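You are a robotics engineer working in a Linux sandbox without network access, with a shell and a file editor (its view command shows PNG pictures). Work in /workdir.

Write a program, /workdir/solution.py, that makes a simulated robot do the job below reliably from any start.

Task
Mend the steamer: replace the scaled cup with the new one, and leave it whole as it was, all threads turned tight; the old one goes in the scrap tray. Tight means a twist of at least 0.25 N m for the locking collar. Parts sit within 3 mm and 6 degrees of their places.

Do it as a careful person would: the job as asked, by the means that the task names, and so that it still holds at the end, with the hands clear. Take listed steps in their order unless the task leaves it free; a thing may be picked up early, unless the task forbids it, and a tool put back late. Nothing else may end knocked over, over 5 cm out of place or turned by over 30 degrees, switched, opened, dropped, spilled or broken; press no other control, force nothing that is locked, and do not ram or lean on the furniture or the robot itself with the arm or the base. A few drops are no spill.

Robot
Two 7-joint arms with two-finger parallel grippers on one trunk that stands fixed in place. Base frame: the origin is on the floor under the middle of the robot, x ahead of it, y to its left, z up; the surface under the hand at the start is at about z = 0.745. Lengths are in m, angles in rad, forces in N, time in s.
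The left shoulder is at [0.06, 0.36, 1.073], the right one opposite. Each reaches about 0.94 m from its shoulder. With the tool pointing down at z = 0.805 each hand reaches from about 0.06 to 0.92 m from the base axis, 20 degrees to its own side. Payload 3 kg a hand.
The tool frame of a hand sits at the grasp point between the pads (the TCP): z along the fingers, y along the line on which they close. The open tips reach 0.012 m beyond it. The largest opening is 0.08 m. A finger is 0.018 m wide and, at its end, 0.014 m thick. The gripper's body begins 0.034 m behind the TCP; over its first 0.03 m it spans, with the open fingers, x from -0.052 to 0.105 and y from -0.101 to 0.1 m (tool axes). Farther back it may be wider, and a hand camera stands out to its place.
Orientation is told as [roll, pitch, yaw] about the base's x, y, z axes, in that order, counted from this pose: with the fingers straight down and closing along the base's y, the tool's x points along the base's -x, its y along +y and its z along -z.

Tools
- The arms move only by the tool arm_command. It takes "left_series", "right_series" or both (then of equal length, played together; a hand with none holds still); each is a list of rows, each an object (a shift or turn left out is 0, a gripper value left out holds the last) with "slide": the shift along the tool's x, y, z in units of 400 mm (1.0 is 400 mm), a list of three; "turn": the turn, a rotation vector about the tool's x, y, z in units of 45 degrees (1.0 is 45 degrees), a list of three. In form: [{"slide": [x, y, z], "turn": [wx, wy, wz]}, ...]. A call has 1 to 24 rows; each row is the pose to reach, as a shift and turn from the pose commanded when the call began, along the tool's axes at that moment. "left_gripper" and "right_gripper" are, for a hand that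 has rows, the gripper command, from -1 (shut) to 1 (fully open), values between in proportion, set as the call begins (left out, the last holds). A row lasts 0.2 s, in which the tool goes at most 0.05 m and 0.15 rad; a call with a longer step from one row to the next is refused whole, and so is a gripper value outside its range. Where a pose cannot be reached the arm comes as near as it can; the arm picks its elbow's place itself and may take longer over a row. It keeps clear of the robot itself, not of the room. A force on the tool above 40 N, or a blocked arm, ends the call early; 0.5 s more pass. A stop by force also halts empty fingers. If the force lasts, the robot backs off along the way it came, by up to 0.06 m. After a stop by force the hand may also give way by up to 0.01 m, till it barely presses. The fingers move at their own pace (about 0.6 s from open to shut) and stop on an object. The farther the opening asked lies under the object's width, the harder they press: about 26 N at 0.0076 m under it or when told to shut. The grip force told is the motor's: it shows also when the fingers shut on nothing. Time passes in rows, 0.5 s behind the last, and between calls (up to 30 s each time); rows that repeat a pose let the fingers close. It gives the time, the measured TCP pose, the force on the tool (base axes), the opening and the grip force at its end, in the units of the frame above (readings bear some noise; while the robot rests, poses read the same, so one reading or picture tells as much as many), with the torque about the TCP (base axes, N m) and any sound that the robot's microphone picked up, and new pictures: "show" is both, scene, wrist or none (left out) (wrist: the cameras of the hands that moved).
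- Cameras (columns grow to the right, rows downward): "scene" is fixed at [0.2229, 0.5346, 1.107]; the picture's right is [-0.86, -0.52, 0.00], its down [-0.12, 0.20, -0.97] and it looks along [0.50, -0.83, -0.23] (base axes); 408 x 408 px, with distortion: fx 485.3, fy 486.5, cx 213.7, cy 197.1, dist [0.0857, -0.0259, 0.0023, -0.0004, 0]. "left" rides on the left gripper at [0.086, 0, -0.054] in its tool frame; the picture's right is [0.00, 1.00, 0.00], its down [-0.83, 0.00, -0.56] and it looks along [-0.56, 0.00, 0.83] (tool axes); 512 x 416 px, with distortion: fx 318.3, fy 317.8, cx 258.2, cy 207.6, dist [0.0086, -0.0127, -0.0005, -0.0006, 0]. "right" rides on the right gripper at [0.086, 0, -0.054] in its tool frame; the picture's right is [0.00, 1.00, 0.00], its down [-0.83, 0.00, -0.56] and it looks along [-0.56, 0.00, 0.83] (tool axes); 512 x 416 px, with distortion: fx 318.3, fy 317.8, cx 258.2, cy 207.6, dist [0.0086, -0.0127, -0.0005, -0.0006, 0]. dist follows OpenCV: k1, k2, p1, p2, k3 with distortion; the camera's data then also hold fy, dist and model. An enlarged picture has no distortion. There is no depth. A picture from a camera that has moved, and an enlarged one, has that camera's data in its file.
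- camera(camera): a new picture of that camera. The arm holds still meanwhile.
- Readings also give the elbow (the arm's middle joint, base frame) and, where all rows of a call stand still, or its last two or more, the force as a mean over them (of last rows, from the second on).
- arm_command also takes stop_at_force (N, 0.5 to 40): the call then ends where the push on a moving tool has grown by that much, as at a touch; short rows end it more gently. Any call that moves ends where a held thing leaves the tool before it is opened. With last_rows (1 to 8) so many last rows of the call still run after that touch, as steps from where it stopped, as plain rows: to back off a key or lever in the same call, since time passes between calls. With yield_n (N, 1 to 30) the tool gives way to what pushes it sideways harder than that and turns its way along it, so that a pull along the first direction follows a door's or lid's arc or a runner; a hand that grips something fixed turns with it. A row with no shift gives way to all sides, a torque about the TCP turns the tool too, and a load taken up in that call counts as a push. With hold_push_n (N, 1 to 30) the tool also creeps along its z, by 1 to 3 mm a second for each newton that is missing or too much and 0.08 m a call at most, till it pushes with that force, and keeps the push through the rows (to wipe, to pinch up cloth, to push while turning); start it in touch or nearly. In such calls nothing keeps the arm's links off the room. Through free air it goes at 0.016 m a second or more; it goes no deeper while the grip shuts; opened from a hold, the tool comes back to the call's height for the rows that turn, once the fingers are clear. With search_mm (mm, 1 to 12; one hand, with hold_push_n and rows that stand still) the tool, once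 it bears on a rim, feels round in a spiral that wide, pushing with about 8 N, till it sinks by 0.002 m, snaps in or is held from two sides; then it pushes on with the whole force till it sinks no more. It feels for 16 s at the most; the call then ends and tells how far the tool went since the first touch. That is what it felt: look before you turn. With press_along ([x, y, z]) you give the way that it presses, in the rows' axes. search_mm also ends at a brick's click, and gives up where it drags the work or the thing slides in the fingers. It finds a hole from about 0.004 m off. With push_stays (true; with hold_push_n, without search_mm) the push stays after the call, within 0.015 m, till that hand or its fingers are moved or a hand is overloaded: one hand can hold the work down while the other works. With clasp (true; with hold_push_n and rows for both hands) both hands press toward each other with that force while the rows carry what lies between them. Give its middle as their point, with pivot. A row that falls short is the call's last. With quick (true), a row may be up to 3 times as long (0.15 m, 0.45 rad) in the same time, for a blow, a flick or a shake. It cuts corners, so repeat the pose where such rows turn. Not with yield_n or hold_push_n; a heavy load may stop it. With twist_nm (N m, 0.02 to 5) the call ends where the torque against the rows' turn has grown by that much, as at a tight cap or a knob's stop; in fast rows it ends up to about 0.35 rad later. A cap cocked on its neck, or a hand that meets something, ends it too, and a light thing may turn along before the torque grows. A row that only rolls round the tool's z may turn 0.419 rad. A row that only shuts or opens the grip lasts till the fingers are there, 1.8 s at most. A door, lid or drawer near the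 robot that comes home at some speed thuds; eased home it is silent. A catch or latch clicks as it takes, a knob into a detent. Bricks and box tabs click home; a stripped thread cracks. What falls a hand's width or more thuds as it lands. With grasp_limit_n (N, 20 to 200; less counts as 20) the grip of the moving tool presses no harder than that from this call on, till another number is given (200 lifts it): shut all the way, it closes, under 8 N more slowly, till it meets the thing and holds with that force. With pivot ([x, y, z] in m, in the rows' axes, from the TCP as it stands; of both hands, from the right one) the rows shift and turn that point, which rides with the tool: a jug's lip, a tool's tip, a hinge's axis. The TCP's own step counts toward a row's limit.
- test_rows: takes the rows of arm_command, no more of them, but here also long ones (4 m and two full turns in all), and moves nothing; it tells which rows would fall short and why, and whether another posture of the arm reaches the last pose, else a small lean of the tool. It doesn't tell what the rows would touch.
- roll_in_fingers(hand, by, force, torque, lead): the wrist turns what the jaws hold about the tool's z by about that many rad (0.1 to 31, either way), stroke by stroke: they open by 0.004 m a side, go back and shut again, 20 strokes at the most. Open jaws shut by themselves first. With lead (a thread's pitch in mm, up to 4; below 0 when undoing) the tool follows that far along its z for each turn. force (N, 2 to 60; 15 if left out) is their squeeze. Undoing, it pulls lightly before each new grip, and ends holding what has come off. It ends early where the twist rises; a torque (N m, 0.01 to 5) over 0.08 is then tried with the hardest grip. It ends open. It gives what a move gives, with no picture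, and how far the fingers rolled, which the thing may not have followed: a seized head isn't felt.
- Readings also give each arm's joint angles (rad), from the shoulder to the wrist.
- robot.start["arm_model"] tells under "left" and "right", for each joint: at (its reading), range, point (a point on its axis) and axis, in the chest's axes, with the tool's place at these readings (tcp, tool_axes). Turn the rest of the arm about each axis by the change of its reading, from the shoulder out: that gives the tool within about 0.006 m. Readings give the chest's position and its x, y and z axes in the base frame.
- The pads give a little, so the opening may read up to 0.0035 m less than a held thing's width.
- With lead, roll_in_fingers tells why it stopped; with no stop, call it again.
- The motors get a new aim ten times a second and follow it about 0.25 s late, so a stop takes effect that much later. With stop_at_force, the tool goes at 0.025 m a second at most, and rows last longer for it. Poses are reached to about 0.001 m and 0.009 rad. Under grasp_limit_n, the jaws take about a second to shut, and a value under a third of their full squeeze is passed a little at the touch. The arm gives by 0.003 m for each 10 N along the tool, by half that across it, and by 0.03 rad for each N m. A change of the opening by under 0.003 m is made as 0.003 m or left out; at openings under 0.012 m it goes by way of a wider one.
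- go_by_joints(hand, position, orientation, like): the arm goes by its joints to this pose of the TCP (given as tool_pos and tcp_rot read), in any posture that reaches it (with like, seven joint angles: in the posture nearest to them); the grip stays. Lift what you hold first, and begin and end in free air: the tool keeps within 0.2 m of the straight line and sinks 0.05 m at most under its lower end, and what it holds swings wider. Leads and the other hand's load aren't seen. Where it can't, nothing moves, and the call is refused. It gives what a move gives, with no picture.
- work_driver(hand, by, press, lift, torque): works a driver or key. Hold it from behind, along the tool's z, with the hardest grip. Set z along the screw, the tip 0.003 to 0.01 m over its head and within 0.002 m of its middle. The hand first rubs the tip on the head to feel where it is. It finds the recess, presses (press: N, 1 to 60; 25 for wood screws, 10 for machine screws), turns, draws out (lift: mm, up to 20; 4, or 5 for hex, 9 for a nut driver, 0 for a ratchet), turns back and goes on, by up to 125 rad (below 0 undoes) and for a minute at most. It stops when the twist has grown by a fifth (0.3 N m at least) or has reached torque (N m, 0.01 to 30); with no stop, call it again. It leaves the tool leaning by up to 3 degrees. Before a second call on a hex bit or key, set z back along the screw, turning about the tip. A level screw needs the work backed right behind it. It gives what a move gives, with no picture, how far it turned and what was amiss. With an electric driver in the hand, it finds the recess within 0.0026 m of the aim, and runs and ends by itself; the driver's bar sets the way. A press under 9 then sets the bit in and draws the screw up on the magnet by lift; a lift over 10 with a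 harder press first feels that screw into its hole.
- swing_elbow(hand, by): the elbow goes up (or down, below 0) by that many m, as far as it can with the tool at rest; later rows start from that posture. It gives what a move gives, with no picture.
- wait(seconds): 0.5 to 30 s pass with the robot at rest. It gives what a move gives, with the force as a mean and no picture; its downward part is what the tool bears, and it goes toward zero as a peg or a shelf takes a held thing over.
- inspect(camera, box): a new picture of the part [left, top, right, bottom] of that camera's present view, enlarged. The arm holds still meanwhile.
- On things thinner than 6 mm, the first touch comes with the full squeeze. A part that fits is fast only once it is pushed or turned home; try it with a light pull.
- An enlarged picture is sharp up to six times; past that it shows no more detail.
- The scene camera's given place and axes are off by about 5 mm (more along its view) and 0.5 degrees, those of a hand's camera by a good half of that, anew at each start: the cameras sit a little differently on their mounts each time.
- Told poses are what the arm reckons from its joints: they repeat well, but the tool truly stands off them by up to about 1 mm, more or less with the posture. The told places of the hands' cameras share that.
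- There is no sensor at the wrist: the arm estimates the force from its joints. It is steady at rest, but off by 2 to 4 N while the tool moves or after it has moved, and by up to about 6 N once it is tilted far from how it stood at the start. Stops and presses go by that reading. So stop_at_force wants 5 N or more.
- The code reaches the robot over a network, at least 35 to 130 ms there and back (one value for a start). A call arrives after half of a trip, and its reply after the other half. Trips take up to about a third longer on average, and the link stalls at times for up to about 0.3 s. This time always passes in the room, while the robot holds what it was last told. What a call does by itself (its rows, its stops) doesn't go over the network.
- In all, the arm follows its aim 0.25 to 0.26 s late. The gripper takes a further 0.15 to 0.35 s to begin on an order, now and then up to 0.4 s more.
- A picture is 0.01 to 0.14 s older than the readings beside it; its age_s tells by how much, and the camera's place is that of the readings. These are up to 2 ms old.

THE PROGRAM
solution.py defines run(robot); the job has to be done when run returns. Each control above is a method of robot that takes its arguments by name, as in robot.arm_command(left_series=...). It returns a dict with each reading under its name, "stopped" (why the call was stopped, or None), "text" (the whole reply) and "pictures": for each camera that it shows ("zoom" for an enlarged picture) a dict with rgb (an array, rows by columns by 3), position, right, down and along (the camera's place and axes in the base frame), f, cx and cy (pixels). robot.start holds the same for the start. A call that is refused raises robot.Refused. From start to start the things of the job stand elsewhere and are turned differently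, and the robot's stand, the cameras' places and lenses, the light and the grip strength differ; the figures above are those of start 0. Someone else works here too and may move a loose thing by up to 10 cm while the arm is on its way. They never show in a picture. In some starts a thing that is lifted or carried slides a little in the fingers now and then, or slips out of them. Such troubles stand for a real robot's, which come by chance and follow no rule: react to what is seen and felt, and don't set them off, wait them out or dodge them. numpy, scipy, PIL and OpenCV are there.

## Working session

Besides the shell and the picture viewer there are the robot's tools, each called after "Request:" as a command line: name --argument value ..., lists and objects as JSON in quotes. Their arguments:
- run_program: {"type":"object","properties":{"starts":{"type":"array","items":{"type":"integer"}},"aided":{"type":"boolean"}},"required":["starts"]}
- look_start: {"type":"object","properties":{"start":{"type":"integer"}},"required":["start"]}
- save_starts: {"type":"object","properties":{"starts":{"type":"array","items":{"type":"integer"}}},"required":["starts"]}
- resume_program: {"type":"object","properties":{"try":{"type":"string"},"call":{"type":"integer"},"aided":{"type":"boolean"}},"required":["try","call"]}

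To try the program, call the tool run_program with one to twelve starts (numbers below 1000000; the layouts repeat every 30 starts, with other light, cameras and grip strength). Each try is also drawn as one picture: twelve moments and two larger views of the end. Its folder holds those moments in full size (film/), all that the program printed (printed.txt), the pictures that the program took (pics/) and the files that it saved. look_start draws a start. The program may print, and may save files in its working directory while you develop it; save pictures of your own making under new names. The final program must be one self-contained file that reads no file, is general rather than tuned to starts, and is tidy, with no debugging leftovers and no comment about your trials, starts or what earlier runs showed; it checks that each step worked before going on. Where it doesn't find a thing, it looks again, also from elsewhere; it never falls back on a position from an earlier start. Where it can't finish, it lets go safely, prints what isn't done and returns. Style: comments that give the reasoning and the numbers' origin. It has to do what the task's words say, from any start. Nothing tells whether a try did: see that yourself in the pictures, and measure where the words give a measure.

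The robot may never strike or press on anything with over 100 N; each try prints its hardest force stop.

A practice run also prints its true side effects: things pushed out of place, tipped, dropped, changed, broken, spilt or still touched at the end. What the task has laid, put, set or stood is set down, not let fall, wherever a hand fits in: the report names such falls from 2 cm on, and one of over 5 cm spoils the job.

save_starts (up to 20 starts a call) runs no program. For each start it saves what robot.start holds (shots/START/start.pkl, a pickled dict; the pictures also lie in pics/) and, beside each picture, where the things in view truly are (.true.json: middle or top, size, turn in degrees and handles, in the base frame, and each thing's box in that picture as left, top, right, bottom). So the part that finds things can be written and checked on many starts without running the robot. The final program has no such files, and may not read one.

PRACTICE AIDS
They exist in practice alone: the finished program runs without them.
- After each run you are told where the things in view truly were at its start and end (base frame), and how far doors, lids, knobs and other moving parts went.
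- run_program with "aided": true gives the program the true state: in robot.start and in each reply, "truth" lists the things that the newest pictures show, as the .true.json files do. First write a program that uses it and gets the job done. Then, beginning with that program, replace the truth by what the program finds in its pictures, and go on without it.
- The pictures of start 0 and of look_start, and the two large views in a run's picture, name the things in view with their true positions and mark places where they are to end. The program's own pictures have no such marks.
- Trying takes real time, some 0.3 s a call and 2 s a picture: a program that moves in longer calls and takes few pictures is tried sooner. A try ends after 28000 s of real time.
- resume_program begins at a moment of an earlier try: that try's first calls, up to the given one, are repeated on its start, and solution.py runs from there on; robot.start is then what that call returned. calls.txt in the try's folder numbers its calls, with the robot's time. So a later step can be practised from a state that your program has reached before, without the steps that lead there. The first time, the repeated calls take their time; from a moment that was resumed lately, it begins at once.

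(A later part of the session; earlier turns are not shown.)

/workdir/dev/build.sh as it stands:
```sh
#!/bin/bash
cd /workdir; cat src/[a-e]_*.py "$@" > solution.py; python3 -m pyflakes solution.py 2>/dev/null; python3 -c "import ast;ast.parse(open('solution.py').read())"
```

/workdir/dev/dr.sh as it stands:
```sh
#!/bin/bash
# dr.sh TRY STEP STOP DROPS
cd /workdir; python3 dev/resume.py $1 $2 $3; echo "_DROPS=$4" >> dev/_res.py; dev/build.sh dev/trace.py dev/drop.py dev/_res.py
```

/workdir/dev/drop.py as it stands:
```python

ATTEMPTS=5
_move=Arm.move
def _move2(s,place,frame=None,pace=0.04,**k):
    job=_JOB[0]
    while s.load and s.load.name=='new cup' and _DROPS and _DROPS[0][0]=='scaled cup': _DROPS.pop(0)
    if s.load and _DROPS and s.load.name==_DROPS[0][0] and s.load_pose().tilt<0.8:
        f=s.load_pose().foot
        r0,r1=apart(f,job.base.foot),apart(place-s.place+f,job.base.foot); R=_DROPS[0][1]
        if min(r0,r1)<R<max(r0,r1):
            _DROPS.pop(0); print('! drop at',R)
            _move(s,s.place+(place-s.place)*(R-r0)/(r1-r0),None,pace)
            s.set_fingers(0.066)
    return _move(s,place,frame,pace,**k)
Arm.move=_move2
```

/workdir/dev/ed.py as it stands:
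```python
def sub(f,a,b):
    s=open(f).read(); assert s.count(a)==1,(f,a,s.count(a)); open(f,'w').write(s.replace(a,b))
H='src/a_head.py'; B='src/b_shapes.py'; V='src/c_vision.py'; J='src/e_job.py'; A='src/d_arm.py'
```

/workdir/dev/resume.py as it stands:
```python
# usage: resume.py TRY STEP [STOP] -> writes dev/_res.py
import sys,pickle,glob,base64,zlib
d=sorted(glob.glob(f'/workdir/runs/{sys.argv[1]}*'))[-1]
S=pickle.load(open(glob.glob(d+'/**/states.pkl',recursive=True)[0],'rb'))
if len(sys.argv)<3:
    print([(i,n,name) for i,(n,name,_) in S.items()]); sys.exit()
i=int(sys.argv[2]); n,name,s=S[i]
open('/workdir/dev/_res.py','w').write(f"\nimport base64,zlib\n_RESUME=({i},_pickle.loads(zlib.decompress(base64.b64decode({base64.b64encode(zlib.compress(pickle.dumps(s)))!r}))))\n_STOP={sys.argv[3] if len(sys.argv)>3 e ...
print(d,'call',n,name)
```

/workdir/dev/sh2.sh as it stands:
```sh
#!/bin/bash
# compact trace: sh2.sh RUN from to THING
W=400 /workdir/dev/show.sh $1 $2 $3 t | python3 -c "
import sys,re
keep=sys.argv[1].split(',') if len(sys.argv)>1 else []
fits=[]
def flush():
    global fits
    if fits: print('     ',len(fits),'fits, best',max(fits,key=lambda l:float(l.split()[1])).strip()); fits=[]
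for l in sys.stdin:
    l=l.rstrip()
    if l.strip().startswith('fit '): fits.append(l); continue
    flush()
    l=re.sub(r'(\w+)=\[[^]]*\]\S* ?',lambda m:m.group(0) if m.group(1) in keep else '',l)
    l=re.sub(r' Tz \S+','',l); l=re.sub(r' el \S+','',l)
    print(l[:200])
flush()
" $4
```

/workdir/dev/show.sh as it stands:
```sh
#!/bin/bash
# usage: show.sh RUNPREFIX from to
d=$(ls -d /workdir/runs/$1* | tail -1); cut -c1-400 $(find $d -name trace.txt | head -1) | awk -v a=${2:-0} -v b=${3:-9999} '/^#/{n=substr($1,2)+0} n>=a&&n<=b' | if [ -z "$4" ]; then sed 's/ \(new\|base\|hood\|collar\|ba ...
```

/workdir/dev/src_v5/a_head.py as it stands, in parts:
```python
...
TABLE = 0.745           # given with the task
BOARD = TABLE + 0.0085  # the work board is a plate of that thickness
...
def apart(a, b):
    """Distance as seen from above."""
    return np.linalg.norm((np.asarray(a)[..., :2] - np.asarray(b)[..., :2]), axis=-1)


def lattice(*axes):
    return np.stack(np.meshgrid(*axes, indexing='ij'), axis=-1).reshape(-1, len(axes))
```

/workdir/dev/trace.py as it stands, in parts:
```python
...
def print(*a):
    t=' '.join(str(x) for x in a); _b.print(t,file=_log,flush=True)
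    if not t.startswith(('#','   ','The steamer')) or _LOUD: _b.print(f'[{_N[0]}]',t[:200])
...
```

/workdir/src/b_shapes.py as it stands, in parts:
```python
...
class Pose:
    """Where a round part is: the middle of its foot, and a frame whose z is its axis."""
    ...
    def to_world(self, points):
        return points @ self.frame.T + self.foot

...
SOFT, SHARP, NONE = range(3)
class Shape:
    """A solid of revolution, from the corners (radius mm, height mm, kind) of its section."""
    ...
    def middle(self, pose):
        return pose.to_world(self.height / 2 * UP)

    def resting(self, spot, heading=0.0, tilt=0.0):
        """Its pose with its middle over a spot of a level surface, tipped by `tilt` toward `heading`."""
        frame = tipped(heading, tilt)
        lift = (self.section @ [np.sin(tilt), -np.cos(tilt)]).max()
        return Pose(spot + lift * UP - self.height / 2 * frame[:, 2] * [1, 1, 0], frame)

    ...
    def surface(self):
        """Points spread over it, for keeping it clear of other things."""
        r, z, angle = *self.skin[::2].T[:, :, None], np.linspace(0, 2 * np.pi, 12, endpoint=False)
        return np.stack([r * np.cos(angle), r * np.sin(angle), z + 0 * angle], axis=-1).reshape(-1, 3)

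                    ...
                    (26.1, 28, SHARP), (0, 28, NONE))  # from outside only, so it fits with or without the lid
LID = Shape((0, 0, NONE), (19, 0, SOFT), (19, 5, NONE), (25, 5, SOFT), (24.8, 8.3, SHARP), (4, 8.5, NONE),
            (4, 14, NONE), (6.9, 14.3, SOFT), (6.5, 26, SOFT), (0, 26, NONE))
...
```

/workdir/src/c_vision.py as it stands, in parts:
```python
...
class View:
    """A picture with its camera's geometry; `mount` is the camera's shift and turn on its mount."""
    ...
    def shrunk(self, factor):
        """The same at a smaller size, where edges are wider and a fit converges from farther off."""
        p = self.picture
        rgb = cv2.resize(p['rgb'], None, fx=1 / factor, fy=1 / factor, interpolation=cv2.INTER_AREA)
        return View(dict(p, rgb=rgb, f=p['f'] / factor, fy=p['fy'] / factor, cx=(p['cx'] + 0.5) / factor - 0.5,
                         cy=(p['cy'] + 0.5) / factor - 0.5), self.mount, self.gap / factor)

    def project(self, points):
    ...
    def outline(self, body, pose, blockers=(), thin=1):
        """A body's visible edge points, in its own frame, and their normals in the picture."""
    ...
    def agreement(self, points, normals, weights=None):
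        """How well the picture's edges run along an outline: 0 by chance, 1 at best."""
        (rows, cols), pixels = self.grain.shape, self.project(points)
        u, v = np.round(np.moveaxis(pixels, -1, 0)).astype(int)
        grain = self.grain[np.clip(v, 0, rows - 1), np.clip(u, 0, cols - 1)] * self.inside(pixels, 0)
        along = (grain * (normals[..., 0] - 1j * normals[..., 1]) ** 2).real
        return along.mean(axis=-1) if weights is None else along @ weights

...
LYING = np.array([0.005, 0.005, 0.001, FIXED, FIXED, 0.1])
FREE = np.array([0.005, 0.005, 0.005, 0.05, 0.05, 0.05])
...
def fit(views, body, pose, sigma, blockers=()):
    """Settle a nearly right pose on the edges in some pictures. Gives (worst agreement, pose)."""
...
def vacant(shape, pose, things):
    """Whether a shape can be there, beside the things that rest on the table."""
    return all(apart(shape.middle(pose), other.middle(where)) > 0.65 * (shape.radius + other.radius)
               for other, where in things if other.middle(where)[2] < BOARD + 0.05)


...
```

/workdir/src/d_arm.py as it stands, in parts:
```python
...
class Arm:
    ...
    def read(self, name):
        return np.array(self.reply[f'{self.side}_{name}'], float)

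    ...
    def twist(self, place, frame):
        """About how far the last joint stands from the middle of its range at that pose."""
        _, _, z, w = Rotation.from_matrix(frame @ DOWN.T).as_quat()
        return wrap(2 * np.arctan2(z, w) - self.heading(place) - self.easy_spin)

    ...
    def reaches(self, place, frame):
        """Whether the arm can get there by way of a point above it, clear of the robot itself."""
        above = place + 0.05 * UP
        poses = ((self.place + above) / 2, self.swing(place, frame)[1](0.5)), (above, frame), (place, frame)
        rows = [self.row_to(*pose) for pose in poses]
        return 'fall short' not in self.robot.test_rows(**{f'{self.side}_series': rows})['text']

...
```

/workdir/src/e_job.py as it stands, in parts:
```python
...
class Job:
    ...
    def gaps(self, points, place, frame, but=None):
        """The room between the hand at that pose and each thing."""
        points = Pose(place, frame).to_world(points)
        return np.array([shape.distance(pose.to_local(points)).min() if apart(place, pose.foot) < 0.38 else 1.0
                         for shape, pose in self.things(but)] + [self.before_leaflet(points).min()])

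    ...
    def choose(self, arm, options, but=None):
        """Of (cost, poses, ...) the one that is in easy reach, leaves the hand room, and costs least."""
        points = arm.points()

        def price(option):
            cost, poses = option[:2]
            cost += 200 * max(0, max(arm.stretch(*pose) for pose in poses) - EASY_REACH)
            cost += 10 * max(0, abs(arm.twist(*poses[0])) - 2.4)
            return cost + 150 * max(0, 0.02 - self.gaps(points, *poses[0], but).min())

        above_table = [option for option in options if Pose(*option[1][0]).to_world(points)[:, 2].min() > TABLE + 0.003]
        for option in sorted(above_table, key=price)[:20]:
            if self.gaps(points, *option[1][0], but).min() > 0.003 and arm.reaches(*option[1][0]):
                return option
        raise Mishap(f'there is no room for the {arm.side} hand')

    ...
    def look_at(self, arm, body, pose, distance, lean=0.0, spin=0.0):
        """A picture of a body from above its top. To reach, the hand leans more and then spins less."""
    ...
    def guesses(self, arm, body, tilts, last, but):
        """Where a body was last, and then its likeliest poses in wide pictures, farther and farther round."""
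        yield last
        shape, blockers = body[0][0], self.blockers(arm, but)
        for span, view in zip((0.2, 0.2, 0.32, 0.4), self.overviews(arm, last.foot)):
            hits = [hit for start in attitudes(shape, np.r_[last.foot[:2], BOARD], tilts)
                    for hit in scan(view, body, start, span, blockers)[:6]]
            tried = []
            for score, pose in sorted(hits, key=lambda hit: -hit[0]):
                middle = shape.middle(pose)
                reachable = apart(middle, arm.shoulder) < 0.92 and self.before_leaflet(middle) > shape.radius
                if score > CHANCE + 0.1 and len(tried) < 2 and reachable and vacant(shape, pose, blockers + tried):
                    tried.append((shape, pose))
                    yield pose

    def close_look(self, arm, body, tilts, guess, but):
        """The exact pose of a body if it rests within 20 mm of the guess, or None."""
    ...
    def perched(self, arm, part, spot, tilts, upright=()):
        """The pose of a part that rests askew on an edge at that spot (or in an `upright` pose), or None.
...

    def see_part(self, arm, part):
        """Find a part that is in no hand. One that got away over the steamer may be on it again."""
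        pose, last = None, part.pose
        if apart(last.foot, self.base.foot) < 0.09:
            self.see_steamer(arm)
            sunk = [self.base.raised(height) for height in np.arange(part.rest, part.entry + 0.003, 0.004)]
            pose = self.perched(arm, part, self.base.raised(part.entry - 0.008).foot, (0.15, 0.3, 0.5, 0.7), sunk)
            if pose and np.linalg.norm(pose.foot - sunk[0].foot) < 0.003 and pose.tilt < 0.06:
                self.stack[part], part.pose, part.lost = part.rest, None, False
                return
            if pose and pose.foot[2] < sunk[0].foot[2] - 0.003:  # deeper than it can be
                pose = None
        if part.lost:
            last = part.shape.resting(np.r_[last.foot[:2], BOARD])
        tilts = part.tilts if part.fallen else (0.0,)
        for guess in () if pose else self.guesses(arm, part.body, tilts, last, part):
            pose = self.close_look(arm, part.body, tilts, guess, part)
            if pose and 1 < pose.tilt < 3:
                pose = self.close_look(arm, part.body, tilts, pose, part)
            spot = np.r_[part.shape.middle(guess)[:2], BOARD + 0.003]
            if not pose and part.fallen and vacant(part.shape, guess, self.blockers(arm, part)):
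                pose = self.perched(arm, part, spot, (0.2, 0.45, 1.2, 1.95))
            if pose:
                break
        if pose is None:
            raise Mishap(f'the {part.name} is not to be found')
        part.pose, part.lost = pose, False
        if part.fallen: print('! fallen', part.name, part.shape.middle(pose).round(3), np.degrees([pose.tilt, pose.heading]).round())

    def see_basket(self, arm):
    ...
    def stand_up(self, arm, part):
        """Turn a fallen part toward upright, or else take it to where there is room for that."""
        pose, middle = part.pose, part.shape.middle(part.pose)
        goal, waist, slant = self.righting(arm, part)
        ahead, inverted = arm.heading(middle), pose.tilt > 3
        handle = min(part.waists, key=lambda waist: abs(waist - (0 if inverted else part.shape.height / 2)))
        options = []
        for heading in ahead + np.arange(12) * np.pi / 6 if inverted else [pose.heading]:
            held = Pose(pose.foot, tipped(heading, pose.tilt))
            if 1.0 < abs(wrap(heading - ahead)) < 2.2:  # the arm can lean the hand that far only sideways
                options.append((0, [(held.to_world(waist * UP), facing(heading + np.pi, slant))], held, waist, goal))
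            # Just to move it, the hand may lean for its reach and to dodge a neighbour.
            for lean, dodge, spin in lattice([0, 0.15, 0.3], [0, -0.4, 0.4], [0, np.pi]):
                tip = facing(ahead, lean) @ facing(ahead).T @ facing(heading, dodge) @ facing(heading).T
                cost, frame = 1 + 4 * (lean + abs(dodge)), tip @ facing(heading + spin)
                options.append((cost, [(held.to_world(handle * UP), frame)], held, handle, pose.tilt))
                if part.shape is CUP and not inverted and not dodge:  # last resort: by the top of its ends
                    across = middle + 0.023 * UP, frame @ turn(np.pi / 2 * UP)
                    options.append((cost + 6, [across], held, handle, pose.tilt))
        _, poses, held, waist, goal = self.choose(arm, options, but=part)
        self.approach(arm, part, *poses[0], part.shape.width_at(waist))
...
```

```bash
cd /workdir; grep -n "calibrate" runs/034_start10/trace.txt | grep -v '#' ; cat > /tmp/lid.py <<'EOF'
import sys,json,pickle; sys.path.insert(0,'/workdir/dev')
import numpy as np,cv2
src=''.join(open(f'/workdir/src/{n}.py').read() for n in ('a_head','b_shapes','c_vision','d_arm','e_job'))
exec(src)
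d='/workdir/runs/050_start10/'
st=pickle.load(open(d+'states.pkl','rb')); mount=st[3][2]['arms'][0][0]
def load(n):
    p=json.load(open(d+f'pics/{n}_left.json')); p={k:np.array(v) if isinstance(v,list) else v for k,v in p.items()}
    p['rgb']=cv2.imread(d+f'pics/{n}_left.png')[...,::-1].copy(); return View(p,mount)
views=[load(n) for n in (426,428,430,432)]
NEW = Shape((0, 0, NONE), (19, 0, SHARP), (19, 5, NONE), (25, 5, SOFT), (24.8, 8.3, SHARP), (4, 8.5, NONE),
            (4, 14, NONE), (6.9, 14.3, SOFT), (6.5, 26, SOFT), (0, 26, NONE))
exec(open('/tmp/lidshape.py').read())
body=[(NEW,0.0)]
best=max((fit(views,body,fit([v.shrunk(2) for v in views],body,NEW.resting(np.array([0.378+dx,-0.045+dy,TABLE]),h,2.37),FREE)[1],FREE) for h in np.arange(2.6,3.6,0.1) for dx in (-0.003,0,0.003) for dy in (-0.002,0.002)),key=lambda h:h[0])
pose=best[1]; print(best[0],NEW.middle(pose),np.degrees([pose.tilt,pose.heading]), (pose.to_world(NEW.surface())[:,2]).min())
ims=[]
for v in views:
    pts,nrm=v.outline(body,pose); px=v.project(pose.to_world(pts)); print(len(pts),round(v.agreement(pose.to_world(pts),nrm),2))
    c=px.mean(0).astype(int); k=5; x0,y0=c-52
    im=cv2.resize(v.picture['rgb'][y0:y0+104,x0:x0+104,::-1],None,fx=k,fy=k,interpolation=cv2.INTER_CUBIC).copy()
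    for q in px: cv2.circle(im,tuple(((q-[x0,y0]+0.5)*k).astype(int)),2,(255,0,0),-1)
    ims.append(im[::-1,::-1])
cv2.imwrite('/workdir/dev/m.png',np.vstack([np.hstack(ims[:2]),np.hstack(ims[2:])]))
EOF
echo > /tmp/lidshape.py; python3 /tmp/lid.py
```

```text
29:       calibrate 0.78 [-1.4 -2.8 -0.1 -0.5 -1.3 -2.4] [0.7088 0.1093 0.7531]
0.5101447146923562 [ 0.37819608 -0.0452371   0.75883884] [ 136.41300826 -174.97690072] 0.7449421231196748
134 0.57
138 0.51
127 0.74
124 0.51
```

View /workdir/dev/m.png

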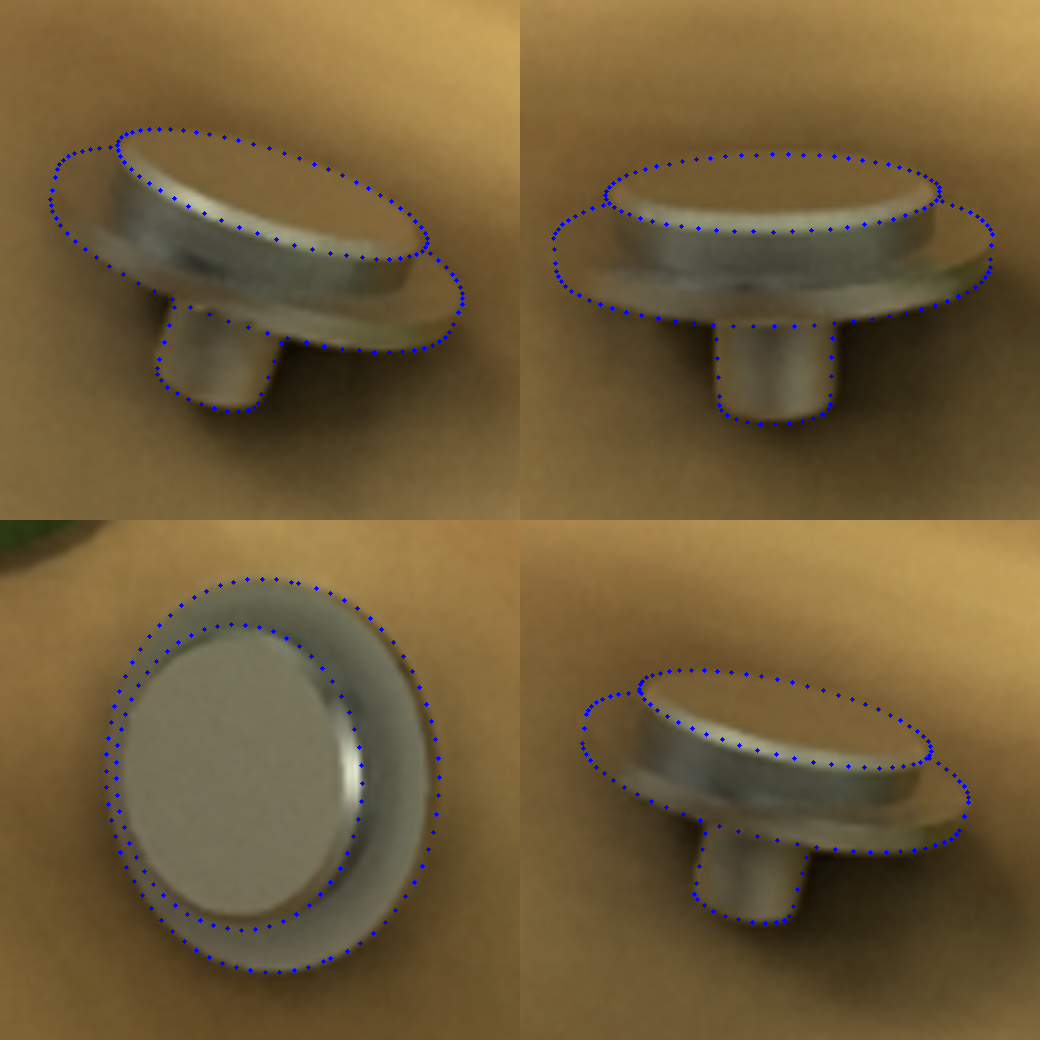

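```bash
cd /workdir; cat > /tmp/e1.py <<'EOF'
import sys; sys.path.insert(0,'dev')
from ed import *
sub(J,"""                pose = self.close_look(arm, part.body, tilts, pose, part)
""","""                pose = self.close_look(arm, part.body, tilts, pose, part) or pose
""")
sub(B,"LID = Shape((0, 0, NONE), (19, 0, SOFT), (19, 5, NONE),","LID = Shape((0, 0, NONE), (18.5, 0, SHARP), (19, 5, NONE),")
EOF
python3 /tmp/e1.py; dev/dr.sh 034_start10 3 9 "[('herb basket',0.06)]"
```

```text
/workdir/runs/034_start10 call 85 take off the herb basket
```

Request:
resume_program --try "034_start10" --call 85 --aided true

```text
start 10: the program ran to its end; ended at 283 s after 64 calls; force stops 0; side effects: none; picture: runs/051_start10/film.png
truly, at the start (base frame, m): new cup middle [0.673, 0.229, 0.781], turned 90.0 degrees; vent lid middle [0.71, 0.11, 0.872], turned -90.0 degrees; locking collar middle [0.71, 0.11, 0.866], turned -90.0 degrees; face hood middle [0.71, 0.11, 0.935], turned -90.0 degrees; scrap top [0.625, -0.165, 0.758], turned -90.0 degrees; scrap tray middle [0.625, -0.165, 0.765], turned -90.0 degrees
truly, at the end (base frame, m): new cup middle [0.673, 0.229, 0.781], turned 90.0 degrees; herb basket middle [0.619, 0.043, 0.768], turned -73.0 degrees; vent lid middle [0.57, 0.033, 0.768], turned 47.0 degrees; locking collar middle [0.492, 0.03, 0.781], turned -20.0 degrees; face hood middle [0.699, 0.508, 0.789], turned -59.0 degrees; scaled cup middle [0.711, 0.109, 0.826], turned -90.0 degrees; scrap top [0.625, -0.165, 0.758], turned -90.0 degrees
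[10] ! drop at 0.06
[12] take off the herb basket: the herb basket slipped out of the fingers
[21] ! perched herb basket 0.66 [0.712 0.108 0.842] 3.1
[27] ! fallen herb basket [0.617 0.042 0.768] [180.  -0.]
[33] ! perched vent lid 0.54 [0.711 0.108 0.863] 1.3
[39] ! perched vent lid 0.17 [0.667 0.076 0.777] 110.1
[45] ! fallen vent lid [0.569 0.033 0.769] [136. -79.]
[45] take off the herb basket: there is no room for the left hand
[50] ! fallen herb basket [0.617 0.042 0.768] [180.  -0.]
[50] take off the herb basket: there is no room for the left hand
[55] ! fallen herb basket [0.618 0.041 0.768] [180.   0.]
[55] take off the herb basket: there is no room for the left hand
[60] ! fallen herb basket [0.617 0.042 0.768] [180.  -0.]
[60] take off the herb basket: there is no room for the left hand
[64] Not done: take off the herb basket; take off the vent lid; scrap the scaled cup; put on the new cup; put on the herb basket; put on the vent lid; put on the locking collar
```

```bash
cd /workdir; cat > /tmp/e1.py <<'EOF'
import sys; sys.path.insert(0,'dev')
from ed import *
sub(J,"""        handle = min(part.waists, key=lambda waist: abs(waist - (0 if inverted else part.shape.height / 2)))
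        options = []
        for heading in ahead + np.arange(12) * np.pi / 6 if inverted else [pose.heading]:
""","""        handle = 0.0 if inverted else min(part.waists, key=lambda waist: abs(waist - part.shape.height / 2))
        options = []
        for heading in ahead + np.arange(24) * np.pi / 12 if inverted else [pose.heading]:
""")
sub(J,"lattice([0, 0.15, 0.3], [0, -0.4, 0.4], [0, np.pi]):","lattice([0, 0.15, 0.3], [0, -0.4, 0.4], [0] if inverted else [0, np.pi]):")
sub(J,"""        above_table = [option for option in options if Pose(*option[1][0]).to_world(points)[:, 2].min() > TABLE + 0.003]
        for option in sorted(above_table, key=price)[:20]:
            if self.gaps(points, *option[1][0], but).min() > 0.003 and arm.reaches(*option[1][0]):
                return option
""","""        def room(option):
            pose = option[1][0]
            return min(self.gaps(points, *pose, but).min(), Pose(*pose).to_world(points)[:, 2].min() - TABLE)

        for option in sorted((option for option in options if room(option) > 0.003), key=price)[:20]:
            if arm.reaches(*option[1][0]):
                return option
""")
EOF
python3 /tmp/e1.py; dev/dr.sh 034_start10 3 9 "[('herb basket',0.06)]"
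```

```text
/workdir/runs/034_start10 call 85 take off the herb basket
```

Request:
resume_program --try "034_start10" --call 85 --aided true

```text
start 10: the program ran to its end; ended at 601 s after 282 calls; force stops 0; side effects: none; picture: runs/052_start10/film.png
truly, at the start (base frame, m): new cup middle [0.673, 0.229, 0.781], turned 90.0 degrees; vent lid middle [0.71, 0.11, 0.872], turned -90.0 degrees; locking collar middle [0.71, 0.11, 0.866], turned -90.0 degrees; face hood middle [0.71, 0.11, 0.935], turned -90.0 degrees; scrap top [0.625, -0.165, 0.758], turned -90.0 degrees; scrap tray middle [0.625, -0.165, 0.765], turned -90.0 degrees
truly, at the end (base frame, m): new cup middle [0.711, 0.11, 0.826], turned 105.0 degrees; herb basket middle [0.711, 0.109, 0.851], turned -64.0 degrees; vent lid middle [0.711, 0.109, 0.872], turned 54.0 degrees; locking collar middle [0.711, 0.11, 0.872], turned 16.0 degrees; face hood middle [0.699, 0.508, 0.789], turned -59.0 degrees; scaled cup middle [0.625, -0.163, 0.785], turned -111.0 degrees; scrap top [0.625, -0.165, 0.758], turned -90.0 degrees
[10] ! drop at 0.06
[12] take off the herb basket: the herb basket slipped out of the fingers
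[21] ! perched herb basket 0.68 [0.712 0.108 0.841] 2.0
[27] ! perched herb basket 0.21 [0.665 0.094 0.783] 68.4
[31] ! fallen herb basket [0.606 0.022 0.768] [180.  -0.]
[37] ! perched vent lid 0.55 [0.711 0.108 0.863] 1.7
[43] ! perched vent lid 0.09 [0.668 0.094 0.782] 68.6
[48] ! fallen vent lid [ 0.514 -0.027  0.758] [ 0. -0.]
[66] ! fallen herb basket [ 0.38  -0.151  0.759] [180.   0.]
[85] ! fallen herb basket [ 0.369 -0.159  0.769] [74. 11.]
[104] ! fallen herb basket [ 0.382 -0.152  0.769] [74. 12.]
[122] ! fallen herb basket [ 0.382 -0.151  0.757] [0. 5.]
[139] ! fallen vent lid [ 0.514 -0.027  0.758] [0. 0.]
[164] scrap the scaled cup: the scaled cup slipped out of the fingers
[175] ! perched scaled cup 0.83 [0.709 0.109 0.825] 0.7
[200] ! fallen scaled cup [ 0.624 -0.164  0.785] [0. 0.]
[220] ! fallen herb basket [ 0.381 -0.151  0.757] [ 0. -2.]
[240] ! fallen vent lid [0.49  0.219 0.757] [ 0. -0.]
```

```bash
cd /workdir; cp -r src dev/src_v6; dev/dr.sh 034_start10 2 3 "[('locking collar',0.08)]"
```

```text
/workdir/runs/034_start10 call 39 take off the locking collar
```

Request:
resume_program --try "034_start10" --call 39 --aided true

```text
start 10: the program ran to its end; ended at 289 s after 110 calls; force stops 0; side effects: none; picture: runs/053_start10/film.png
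truly, at the start (base frame, m): new cup middle [0.673, 0.229, 0.781], turned 90.0 degrees; vent lid middle [0.71, 0.11, 0.872], turned -90.0 degrees; locking collar middle [0.71, 0.11, 0.866], turned -90.0 degrees; face hood middle [0.71, 0.11, 0.935], turned -90.0 degrees; scrap top [0.625, -0.165, 0.758], turned -90.0 degrees; scrap tray middle [0.625, -0.165, 0.765], turned -90.0 degrees
truly, at the end (base frame, m): new cup middle [0.673, 0.229, 0.781], turned 90.0 degrees; herb basket middle [0.71, 0.109, 0.851], turned -90.0 degrees; vent lid middle [0.71, 0.109, 0.872], turned -90.0 degrees; locking collar middle [0.42, -0.046, 0.777], turned 144.0 degrees; face hood middle [0.699, 0.508, 0.789], turned -59.0 degrees; scaled cup middle [0.711, 0.109, 0.826], turned -90.0 degrees; scrap top [0.625, -0.165, 0.758], turned -90.0 degrees
[37] ! drop at 0.08
[39] take off the locking collar: the locking collar slipped out of the fingers
[48] ! perched locking collar 0.15 [0.71  0.128 0.874] 17.8
[54] ! perched locking collar 0.05 [0.613 0.064 0.806] 26.5
[59] ! fallen locking collar [ 0.594 -0.132  0.79 ] [180.  -0.]
[63] take off the locking collar: the locking collar is no longer where it was
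[68] ! fallen locking collar [ 0.593 -0.133  0.796] [180.  -0.]
[72] take off the locking collar: the locking collar is no longer where it was
[79] ! fallen locking collar [ 0.6   -0.138  0.79 ] [102. 180.]
[84] take off the locking collar: the locking collar is no longer where it was
[93] ! perched locking collar 0.23 [ 0.616 -0.144  0.793] 13.3
[99] ! fallen locking collar [ 0.6   -0.138  0.791] [102. 180.]
[104] take off the locking collar: the locking collar is no longer where it was
[110] Not done: take off the locking collar; take off the herb basket
```

```bash
cd /workdir; dev/sh2.sh 053 54 111 collar | cut -c1-210 | head -70
```

```text
#54 pic left look_at<perched<see_part collar=[0.420 -0.046 0.777]102y144 
      96 fits, best fit 0.13 [0.6817 0.1123 0.8058]
! perched locking collar 0.05 [0.613 0.064 0.806] 26.5
#55 180.0 l _move2<go<travel [0.5150 0.0790 1.1209] [0.00 -0.00 0.00] F [1 -0 1] w 0.0753 q[0.6 -0.1 -0.0 2.0 -0.0 1.2 0.6]
#56 pic left overviews<guesses<see_part collar=[0.420 -0.046 0.777]102y144 
#57 196.7 l _move2<go<travel [0.5869 -0.1134 0.9112] [-0.00 0.01 -0.73] F [1 -1 1] w 0.0753 q[0.7 0.7 0.1 1.5 -0.0 1.0 0.0]
#58 197.6 l _move2<go<travel [0.5884 -0.1144 0.9141] [-0.00 -0.00 -0.73] F [2 0 1] w 0.0753 q[0.7 0.7 0.1 1.5 -0.0 1.0 0.0]
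#59 pic left look_at<close_look<see_part collar=[0.420 -0.046 0.777]102y144 
      54 fits, best fit 0.56 [0.5948 -0.1320 0.8268]
! fallen locking collar [ 0.594 -0.132  0.79 ] [180.  -0.]
#61 203.9 l _move2<go<travel [0.6165 -0.1170 0.8626] [0.00 -0.55 -2.58] F [2 2 0] w 0.0753 q[0.2 1.1 0.6 1.1 -0.0 1.3 -2.0]
#62 205.1 l set_fingers<approach<stand_up [0.6164 -0.1170 0.8627] [0.00 -0.55 -2.58] F [2 2 0] w 0.08 q[0.2 1.1 0.6 1.1 -0.0 1.3 -2.0]
#63 pic left approach<stand_up<find_upright collar=[0.420 -0.046 0.777]102y144 
      1 fits, best fit 0.04 [0.5936 -0.1323 0.8267]
take off the locking collar: the locking collar is no longer where it was
#64 206.8 l back_off<attempt<run [0.6164 -0.1170 0.8627] [0.00 -0.55 -2.58] F [1 3 0] w 0.08 q[0.2 1.1 0.6 1.1 -0.0 1.3 -2.0]
#65 207.6 l set_fingers<back_off<attempt [0.6164 -0.1170 0.8627] [0.00 -0.55 -2.58] F [2 2 0] w 0.08 q[0.2 1.1 0.6 1.1 -0.0 1.3 -2.0]
#66 209.4 l _move2<back_off<attempt [0.6344 -0.1061 0.8967] [0.00 -0.55 -2.58] F [3 1 -1] w 0.08 q[0.2 1.1 0.6 1.0 -0.0 1.4 -2.0]
#67 213.4 l _move2<go<travel [0.5877 -0.1261 0.9138] [-0.01 -0.00 -0.74] F [2 1 0] w 0.08 q[0.7 0.7 0.1 1.5 -0.1 1.0 0.0]
#68 pic left look_at<close_look<see_part collar=[0.420 -0.046 0.777]102y144 
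      27 fits, best fit 0.52 [0.5940 -0.1350 0.8311]
! fallen locking collar [ 0.593 -0.133  0.796] [180.  -0.]
#70 218.9 l _move2<go<travel [0.6157 -0.1188 0.8679] [-0.01 -0.55 -2.58] F [2 0 0] w 0.08 q[0.2 1.1 0.6 1.1 -0.0 1.3 -1.9]
#71 219.7 l set_fingers<approach<stand_up [0.6159 -0.1188 0.8681] [-0.01 -0.55 -2.57] F [2 1 0] w 0.08 q[0.2 1.1 0.6 1.1 -0.0 1.3 -1.9]
#72 pic left approach<stand_up<find_upright collar=[0.420 -0.046 0.777]102y144 
      1 fits, best fit 0.09 [0.5944 -0.1317 0.8330]
take off the locking collar: the locking collar is no longer where it was
#73 221.4 l back_off<attempt<run [0.6158 -0.1188 0.8681] [-0.01 -0.55 -2.57] F [2 0 0] w 0.08 q[0.2 1.1 0.6 1.1 -0.0 1.3 -1.9]
#74 222.2 l set_fingers<back_off<attempt [0.6158 -0.1188 0.8681] [-0.01 -0.55 -2.57] F [2 0 0] w 0.08 q[0.2 1.1 0.6 1.1 -0.0 1.3 -1.9]
#75 223.9 l _move2<back_off<attempt [0.6333 -0.1080 0.9019] [-0.01 -0.55 -2.57] F [3 2 -2] w 0.08 q[0.2 1.1 0.6 1.0 -0.0 1.4 -1.9]
#76 227.9 l _move2<go<travel [0.5869 -0.1271 0.9202] [-0.00 0.00 -0.75] F [1 0 2] w 0.08 q[0.7 0.7 0.1 1.5 -0.1 1.0 0.0]
#77 pic left look_at<close_look<see_part collar=[0.420 -0.046 0.777]102y144 
      28 fits, best fit 0.53 [0.5944 -0.1372 0.8308]
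#78 231.1 l _move2<go<travel [0.5951 -0.1379 0.9102] [-0.00 -0.01 0.00] F [2 -1 2] w 0.08 q[0.8 0.7 -0.0 1.4 0.0 1.0 0.7]
#79 pic left look_at<close_look<see_part collar=[0.420 -0.046 0.777]102y144 
      26 fits, best fit 0.46 [0.6337 -0.1438 0.7968]
! fallen locking collar [ 0.6   -0.138  0.79 ] [102. 180.]
#80 test left hand would fall short: row 2, 3 (row 2: joint 7 at its end (1 is at the shoulder); short by 0.01 m and 1.292 rad; another posture of the arm reac
#82 233.6 l _move2<go<travel [0.6040 -0.1379 0.8610] [0.00 -0.00 0.00] F [2 -0 0] w 0.08 q[0.8 0.8 -0.0 1.4 0.0 0.9 0.7]
#83 234.4 l set_fingers<approach<stand_up [0.6039 -0.1378 0.8610] [0.00 -0.00 0.00] F [2 -0 0] w 0.08 q[0.8 0.8 -0.0 1.4 0.0 0.9 0.7]
#84 pic left approach<stand_up<find_upright collar=[0.420 -0.046 0.777]102y144 
      1 fits, best fit 0.27 [0.6351 -0.1374 0.7977]
take off the locking collar: the locking collar is no longer where it was
#85 236.1 l back_off<attempt<run [0.6039 -0.1378 0.8610] [0.00 -0.00 0.00] F [2 -0 1] w 0.08 q[0.8 0.8 -0.0 1.4 0.0 0.9 0.7]
#86 236.9 l set_fingers<back_off<attempt [0.6039 -0.1378 0.8610] [0.00 -0.00 0.00] F [2 -0 1] w 0.08 q[0.8 0.8 -0.0 1.4 0.0 0.9 0.7]
#87 238.7 l _move2<back_off<attempt [0.6035 -0.1378 0.9007] [0.00 -0.00 0.00] F [2 0 0] w 0.08 q[0.8 0.8 -0.0 1.4 0.0 1.0 0.7]
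#88 239.7 l _move2<go<travel [0.5958 -0.1373 0.9103] [-0.01 0.00 0.00] F [3 0 -0] w 0.08 q[0.8 0.7 -0.0 1.4 0.0 1.0 0.7]
#89 pic left look_at<close_look<see_part collar=[0.420 -0.046 0.777]102y144 
      26 fits, best fit 0.45 [0.6356 -0.1442 0.7969]
#90 244.8 l _move2<go<travel [0.6047 -0.1294 0.9110] [-0.00 0.01 -2.05] F [1 -0 1] w 0.08 q[0.5 0.8 0.3 1.4 -0.3 1.0 -1.2]
#91 pic left look_at<perched<see_part collar=[0.420 -0.046 0.777]102y144 
#92 249.9 l _move2<go<travel [0.5920 -0.1434 0.9102] [-0.00 0.00 0.56] F [1 -0 2] w 0.08 q[0.9 0.7 -0.1 1.4 0.1 1.0 1.3]
#93 pic left look_at<perched<see_part collar=[0.420 -0.046 0.777]102y144 
      96 fits, best fit 0.28 [0.6201 -0.1363 0.7583]
! perched locking collar 0.23 [ 0.616 -0.144  0.793] 13.3
#94 256.1 l _move2<go<travel [0.5160 -0.0998 1.1209] [0.00 0.00 -0.08] F [2 1 0] w 0.08 q[0.8 0.3 -0.0 1.6 0.0 1.3 0.7]
#95 pic left overviews<guesses<see_part collar=[0.420 -0.046 0.777]102y144 
#96 272.8 l _move2<go<travel [0.5906 -0.1307 0.9126] [0.00 -0.00 -0.75] F [2 1 1] w 0.08 q[0.7 0.7 0.1 1.4 -0.0 1.0 0.0]
#97 pic left look_at<close_look<see_part collar=[0.420 -0.046 0.777]102y144 
      28 fits, best fit 0.52 [0.6365 -0.1379 0.7978]
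#98 276.0 l _move2<go<travel [0.5950 -0.1383 0.9117] [0.00 0.00 0.01] F [1 0 1] w 0.08 q[0.8 0.7 -0.1 1.4 0.1 1.0 0.7]
#99 pic left look_at<close_look<see_part collar=[0.420 -0.046 0.777]102y144 
      26 fits, best fit 0.48 [0.6359 -0.1424 0.7967]
! fallen locking collar [ 0.6   -0.138  0.791] [102. 180.]
#100 test left hand would fall short: row 2, 3 (row 2: joint 7 at its end (1 is at the shoulder); short by 0.01 m and 1.292 rad; another posture of the arm reac
#102 278.3 l _move2<go<travel [0.6033 -0.1377 0.8621] [0.00 0.00 0.01] F [1 0 1] w 0.08 q[0.8 0.8 -0.1 1.4 0.1 1.0 0.7]
#103 279.1 l set_fingers<approach<stand_up [0.6031 -0.1377 0.8621] [0.00 0.00 0.01] F [1 0 1] w 0.08 q[0.8 0.8 -0.1 1.4 0.1 1.0 0.7]
#104 pic left approach<stand_up<find_upright collar=[0.420 -0.046 0.777]102y144 
      1 fits, best fit 0.24 [0.6349 -0.1376 0.7989]
take off the locking collar: the locking collar is no longer where it was
```

```bash
cd /workdir; cat > /tmp/e1.py <<'EOF'
import sys; sys.path.insert(0,'dev')
from ed import *
sub(J,"zip((0.2, 0.2, 0.32, 0.4), self","zip((0.28, 0.28, 0.4, 0.4), self")
sub(J,"""            pose = self.close_look(arm, part.body, tilts, guess, part)
            if pose and 1 < pose.tilt < 3:
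                pose = self.close_look(arm, part.body, tilts, pose, part) or pose
            spot = np.r_[part.shape.middle(guess)[:2], BOARD + 0.003]
            if not pose and part.fallen and vacant(part.shape, guess, self.blockers(arm, part)):
                pose = self.perched(arm, part, spot, (0.2, 0.45, 1.2, 1.95))
            if pose:
                break
""","""            pose = self.close_look(arm, part.body, tilts, guess, part)
            if part.lost:
                pose = self.second_look(arm, part, pose, guess)
            if pose:
                break
""")
sub(J,"""    def see_part(self, arm, part):
""","""    def second_look(self, arm, part, pose, guess):
        \"\"\"The pose of a part that has just fallen, from what a close look at the guess gave; or None.

        Among so many attitudes one may fit the tray's corner, but not from another side as well.
        \"\"\"
        blockers = self.blockers(arm, part)
        if pose and 1 < pose.tilt < 3:
            pose = self.close_look(arm, part.body, part.tilts, pose, part) or pose
        if pose:
            spin = np.copysign(1.3, -arm.twist(arm.place, arm.frame) - arm.easy_spin)
            score, seen = fit([self.look_at(arm, part.body, pose, 0.2, spin=spin)], part.body, pose, LYING, blockers)
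            print('! second', round(score, 2), apart(seen.foot, pose.foot).round(4))
            if score > 0.4 and apart(seen.foot, pose.foot) < 0.004:
                return pose
        if vacant(part.shape, guess, blockers):
            return self.perched(arm, part, np.r_[part.shape.middle(guess)[:2], BOARD + 0.003], (0.2, 0.45, 1.2, 1.95))
        return None

    def see_part(self, arm, part):
""")
EOF
python3 /tmp/e1.py; grep -n "lost" src/*.py
```

```text
src/b_shapes.py:160:        self.lost = False               # not seen since its fall
src/d_arm.py:129:            part.pose, part.fallen, part.lost = self.load_pose(), True, True
src/e_job.py:52:        things = [(part.shape, part.pose) for part in self.parts if part.pose and not part.lost and part is not but]
src/e_job.py:173:        lost = [(part.shape, self.base.raised(part.rest + 0.005)) for part in self.parts
src/e_job.py:174:                if part.lost and but is self.base]
src/e_job.py:175:        return held + lost + [(shape, pose) for shape, pose in self.things(but) if shape is not TRAY]
src/e_job.py:260:                self.stack[part], part.pose, part.lost = part.rest, None, False
src/e_job.py:264:        if part.lost:
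src/e_job.py:269:            if part.lost:
src/e_job.py:275:        part.pose, part.lost = pose, False
src/e_job.py:286:            self.lid.pose, self.lid.fallen, self.lid.lost = last, True, True
src/e_job.py:477:        part.lost = goal not in (*part.tilts, pose.tilt)
src/e_job.py:484:            part.pose, part.fallen, part.lost = arm.load_pose(), True, True
src/e_job.py:719:        if arm.load or self.old_cup.lost or not self.scrapped(arm):
```

```bash
cd /workdir; cat > /tmp/e1.py <<'EOF'
import sys; sys.path.insert(0,'dev')
from ed import *
sub(J,"""            if part.lost:
                pose = self.second_look""","""            if part.fallen:
                pose = self.second_look""")
sub(J,"The pose of a part that has just fallen,","The pose of a part that has fallen,")
EOF
python3 /tmp/e1.py; dev/dr.sh 034_start10 2 3 "[('locking collar',0.08)]"
```

```text
/workdir/runs/034_start10 call 39 take off the locking collar
```

Request:
resume_program --try "034_start10" --call 39 --aided true

```text
start 10: the program ran to its end; ended at 322 s after 126 calls; force stops 0; side effects: none; picture: runs/054_start10/film.png
truly, at the start (base frame, m): new cup middle [0.673, 0.229, 0.781], turned 90.0 degrees; vent lid middle [0.71, 0.11, 0.872], turned -90.0 degrees; locking collar middle [0.71, 0.11, 0.866], turned -90.0 degrees; face hood middle [0.71, 0.11, 0.935], turned -90.0 degrees; scrap top [0.625, -0.165, 0.758], turned -90.0 degrees; scrap tray middle [0.625, -0.165, 0.765], turned -90.0 degrees
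truly, at the end (base frame, m): new cup middle [0.673, 0.229, 0.781], turned 90.0 degrees; herb basket middle [0.381, -0.13, 0.759], turned -124.0 degrees; vent lid middle [0.381, -0.13, 0.78], turned -124.0 degrees; locking collar middle [0.491, 0.03, 0.781], turned 55.0 degrees; face hood middle [0.699, 0.508, 0.789], turned -59.0 degrees; scaled cup middle [0.71, 0.109, 0.826], turned -89.0 degrees; scrap top [0.625, -0.165, 0.758], turned -90.0 degrees
[37] ! drop at 0.08
[39] take off the locking collar: the locking collar slipped out of the fingers
[48] ! perched locking collar 0.15 [0.714 0.128 0.878] 22.9
[54] ! perched locking collar 0.08 [0.652 0.094 0.791] 111.1
[63] ! perched locking collar 0.22 [ 0.618 -0.142  0.792] 9.1
[71] ! second 0.85 0.0008
[71] ! fallen locking collar [ 0.432 -0.013  0.776] [102.  20.]
[91] ! second 0.82 0.0001
[91] ! fallen locking collar [0.49  0.029 0.781] [0. 2.]
```

```bash
cd /workdir; dev/dr.sh 034_start10 1 2 "[('face hood',0.10)]"
```

```text
/workdir/runs/034_start10 call 4 take off the face hood
```

Request:
resume_program --try "034_start10" --call 4 --aided true

```text
start 10: the program ran to its end; ended at 456 s after 194 calls; force stops 0; side effects: none; picture: runs/055_start10/film.png
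truly, at the start (base frame, m): new cup middle [0.673, 0.229, 0.781], turned 90.0 degrees; vent lid middle [0.71, 0.11, 0.872], turned -90.0 degrees; locking collar middle [0.71, 0.11, 0.866], turned -90.0 degrees; face hood middle [0.71, 0.11, 0.935], turned -90.0 degrees; scrap top [0.625, -0.165, 0.758], turned -90.0 degrees; scrap tray middle [0.625, -0.165, 0.765], turned -90.0 degrees
truly, at the end (base frame, m): new cup middle [0.673, 0.229, 0.781], turned 90.0 degrees; herb basket middle [0.712, 0.113, 0.851], turned 101.0 degrees; vent lid middle [0.712, 0.113, 0.872], turned 101.0 degrees; locking collar middle [0.49, 0.041, 0.781], turned 174.0 degrees; face hood middle [0.711, 0.491, 0.789], turned 145.0 degrees; scaled cup middle [0.712, 0.113, 0.826], turned 101.0 degrees; scrap top [0.625, -0.165, 0.758], turned -90.0 degrees
[26] ! drop at 0.1
[28] take off the face hood: the face hood slipped out of the fingers
[41] ! perched face hood 0.22 [0.721 0.502 0.803] 68.2
[47] ! perched face hood 0.1 [0.602 0.441 0.835] 115.3
[57] ! perched face hood 0.11 [0.722 0.456 0.803] 69.6
[64] ! perched face hood 0.11 [0.962 0.319 0.793] 65.1
[71] ! second 0.79 0.0001
[71] ! fallen face hood [0.735 0.546 0.79 ] [180.  -3.]
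[96] ! perched face hood 0.18 [0.718 0.441 0.806] 24.2
[104] ! second 0.83 0.0008
[104] ! fallen face hood [0.71  0.481 0.786] [67. 82.]
[161] take off the locking collar: the locking collar slipped out of the fingers
[170] ! perched locking collar 0.84 [0.71  0.109 0.871] 0.0
```

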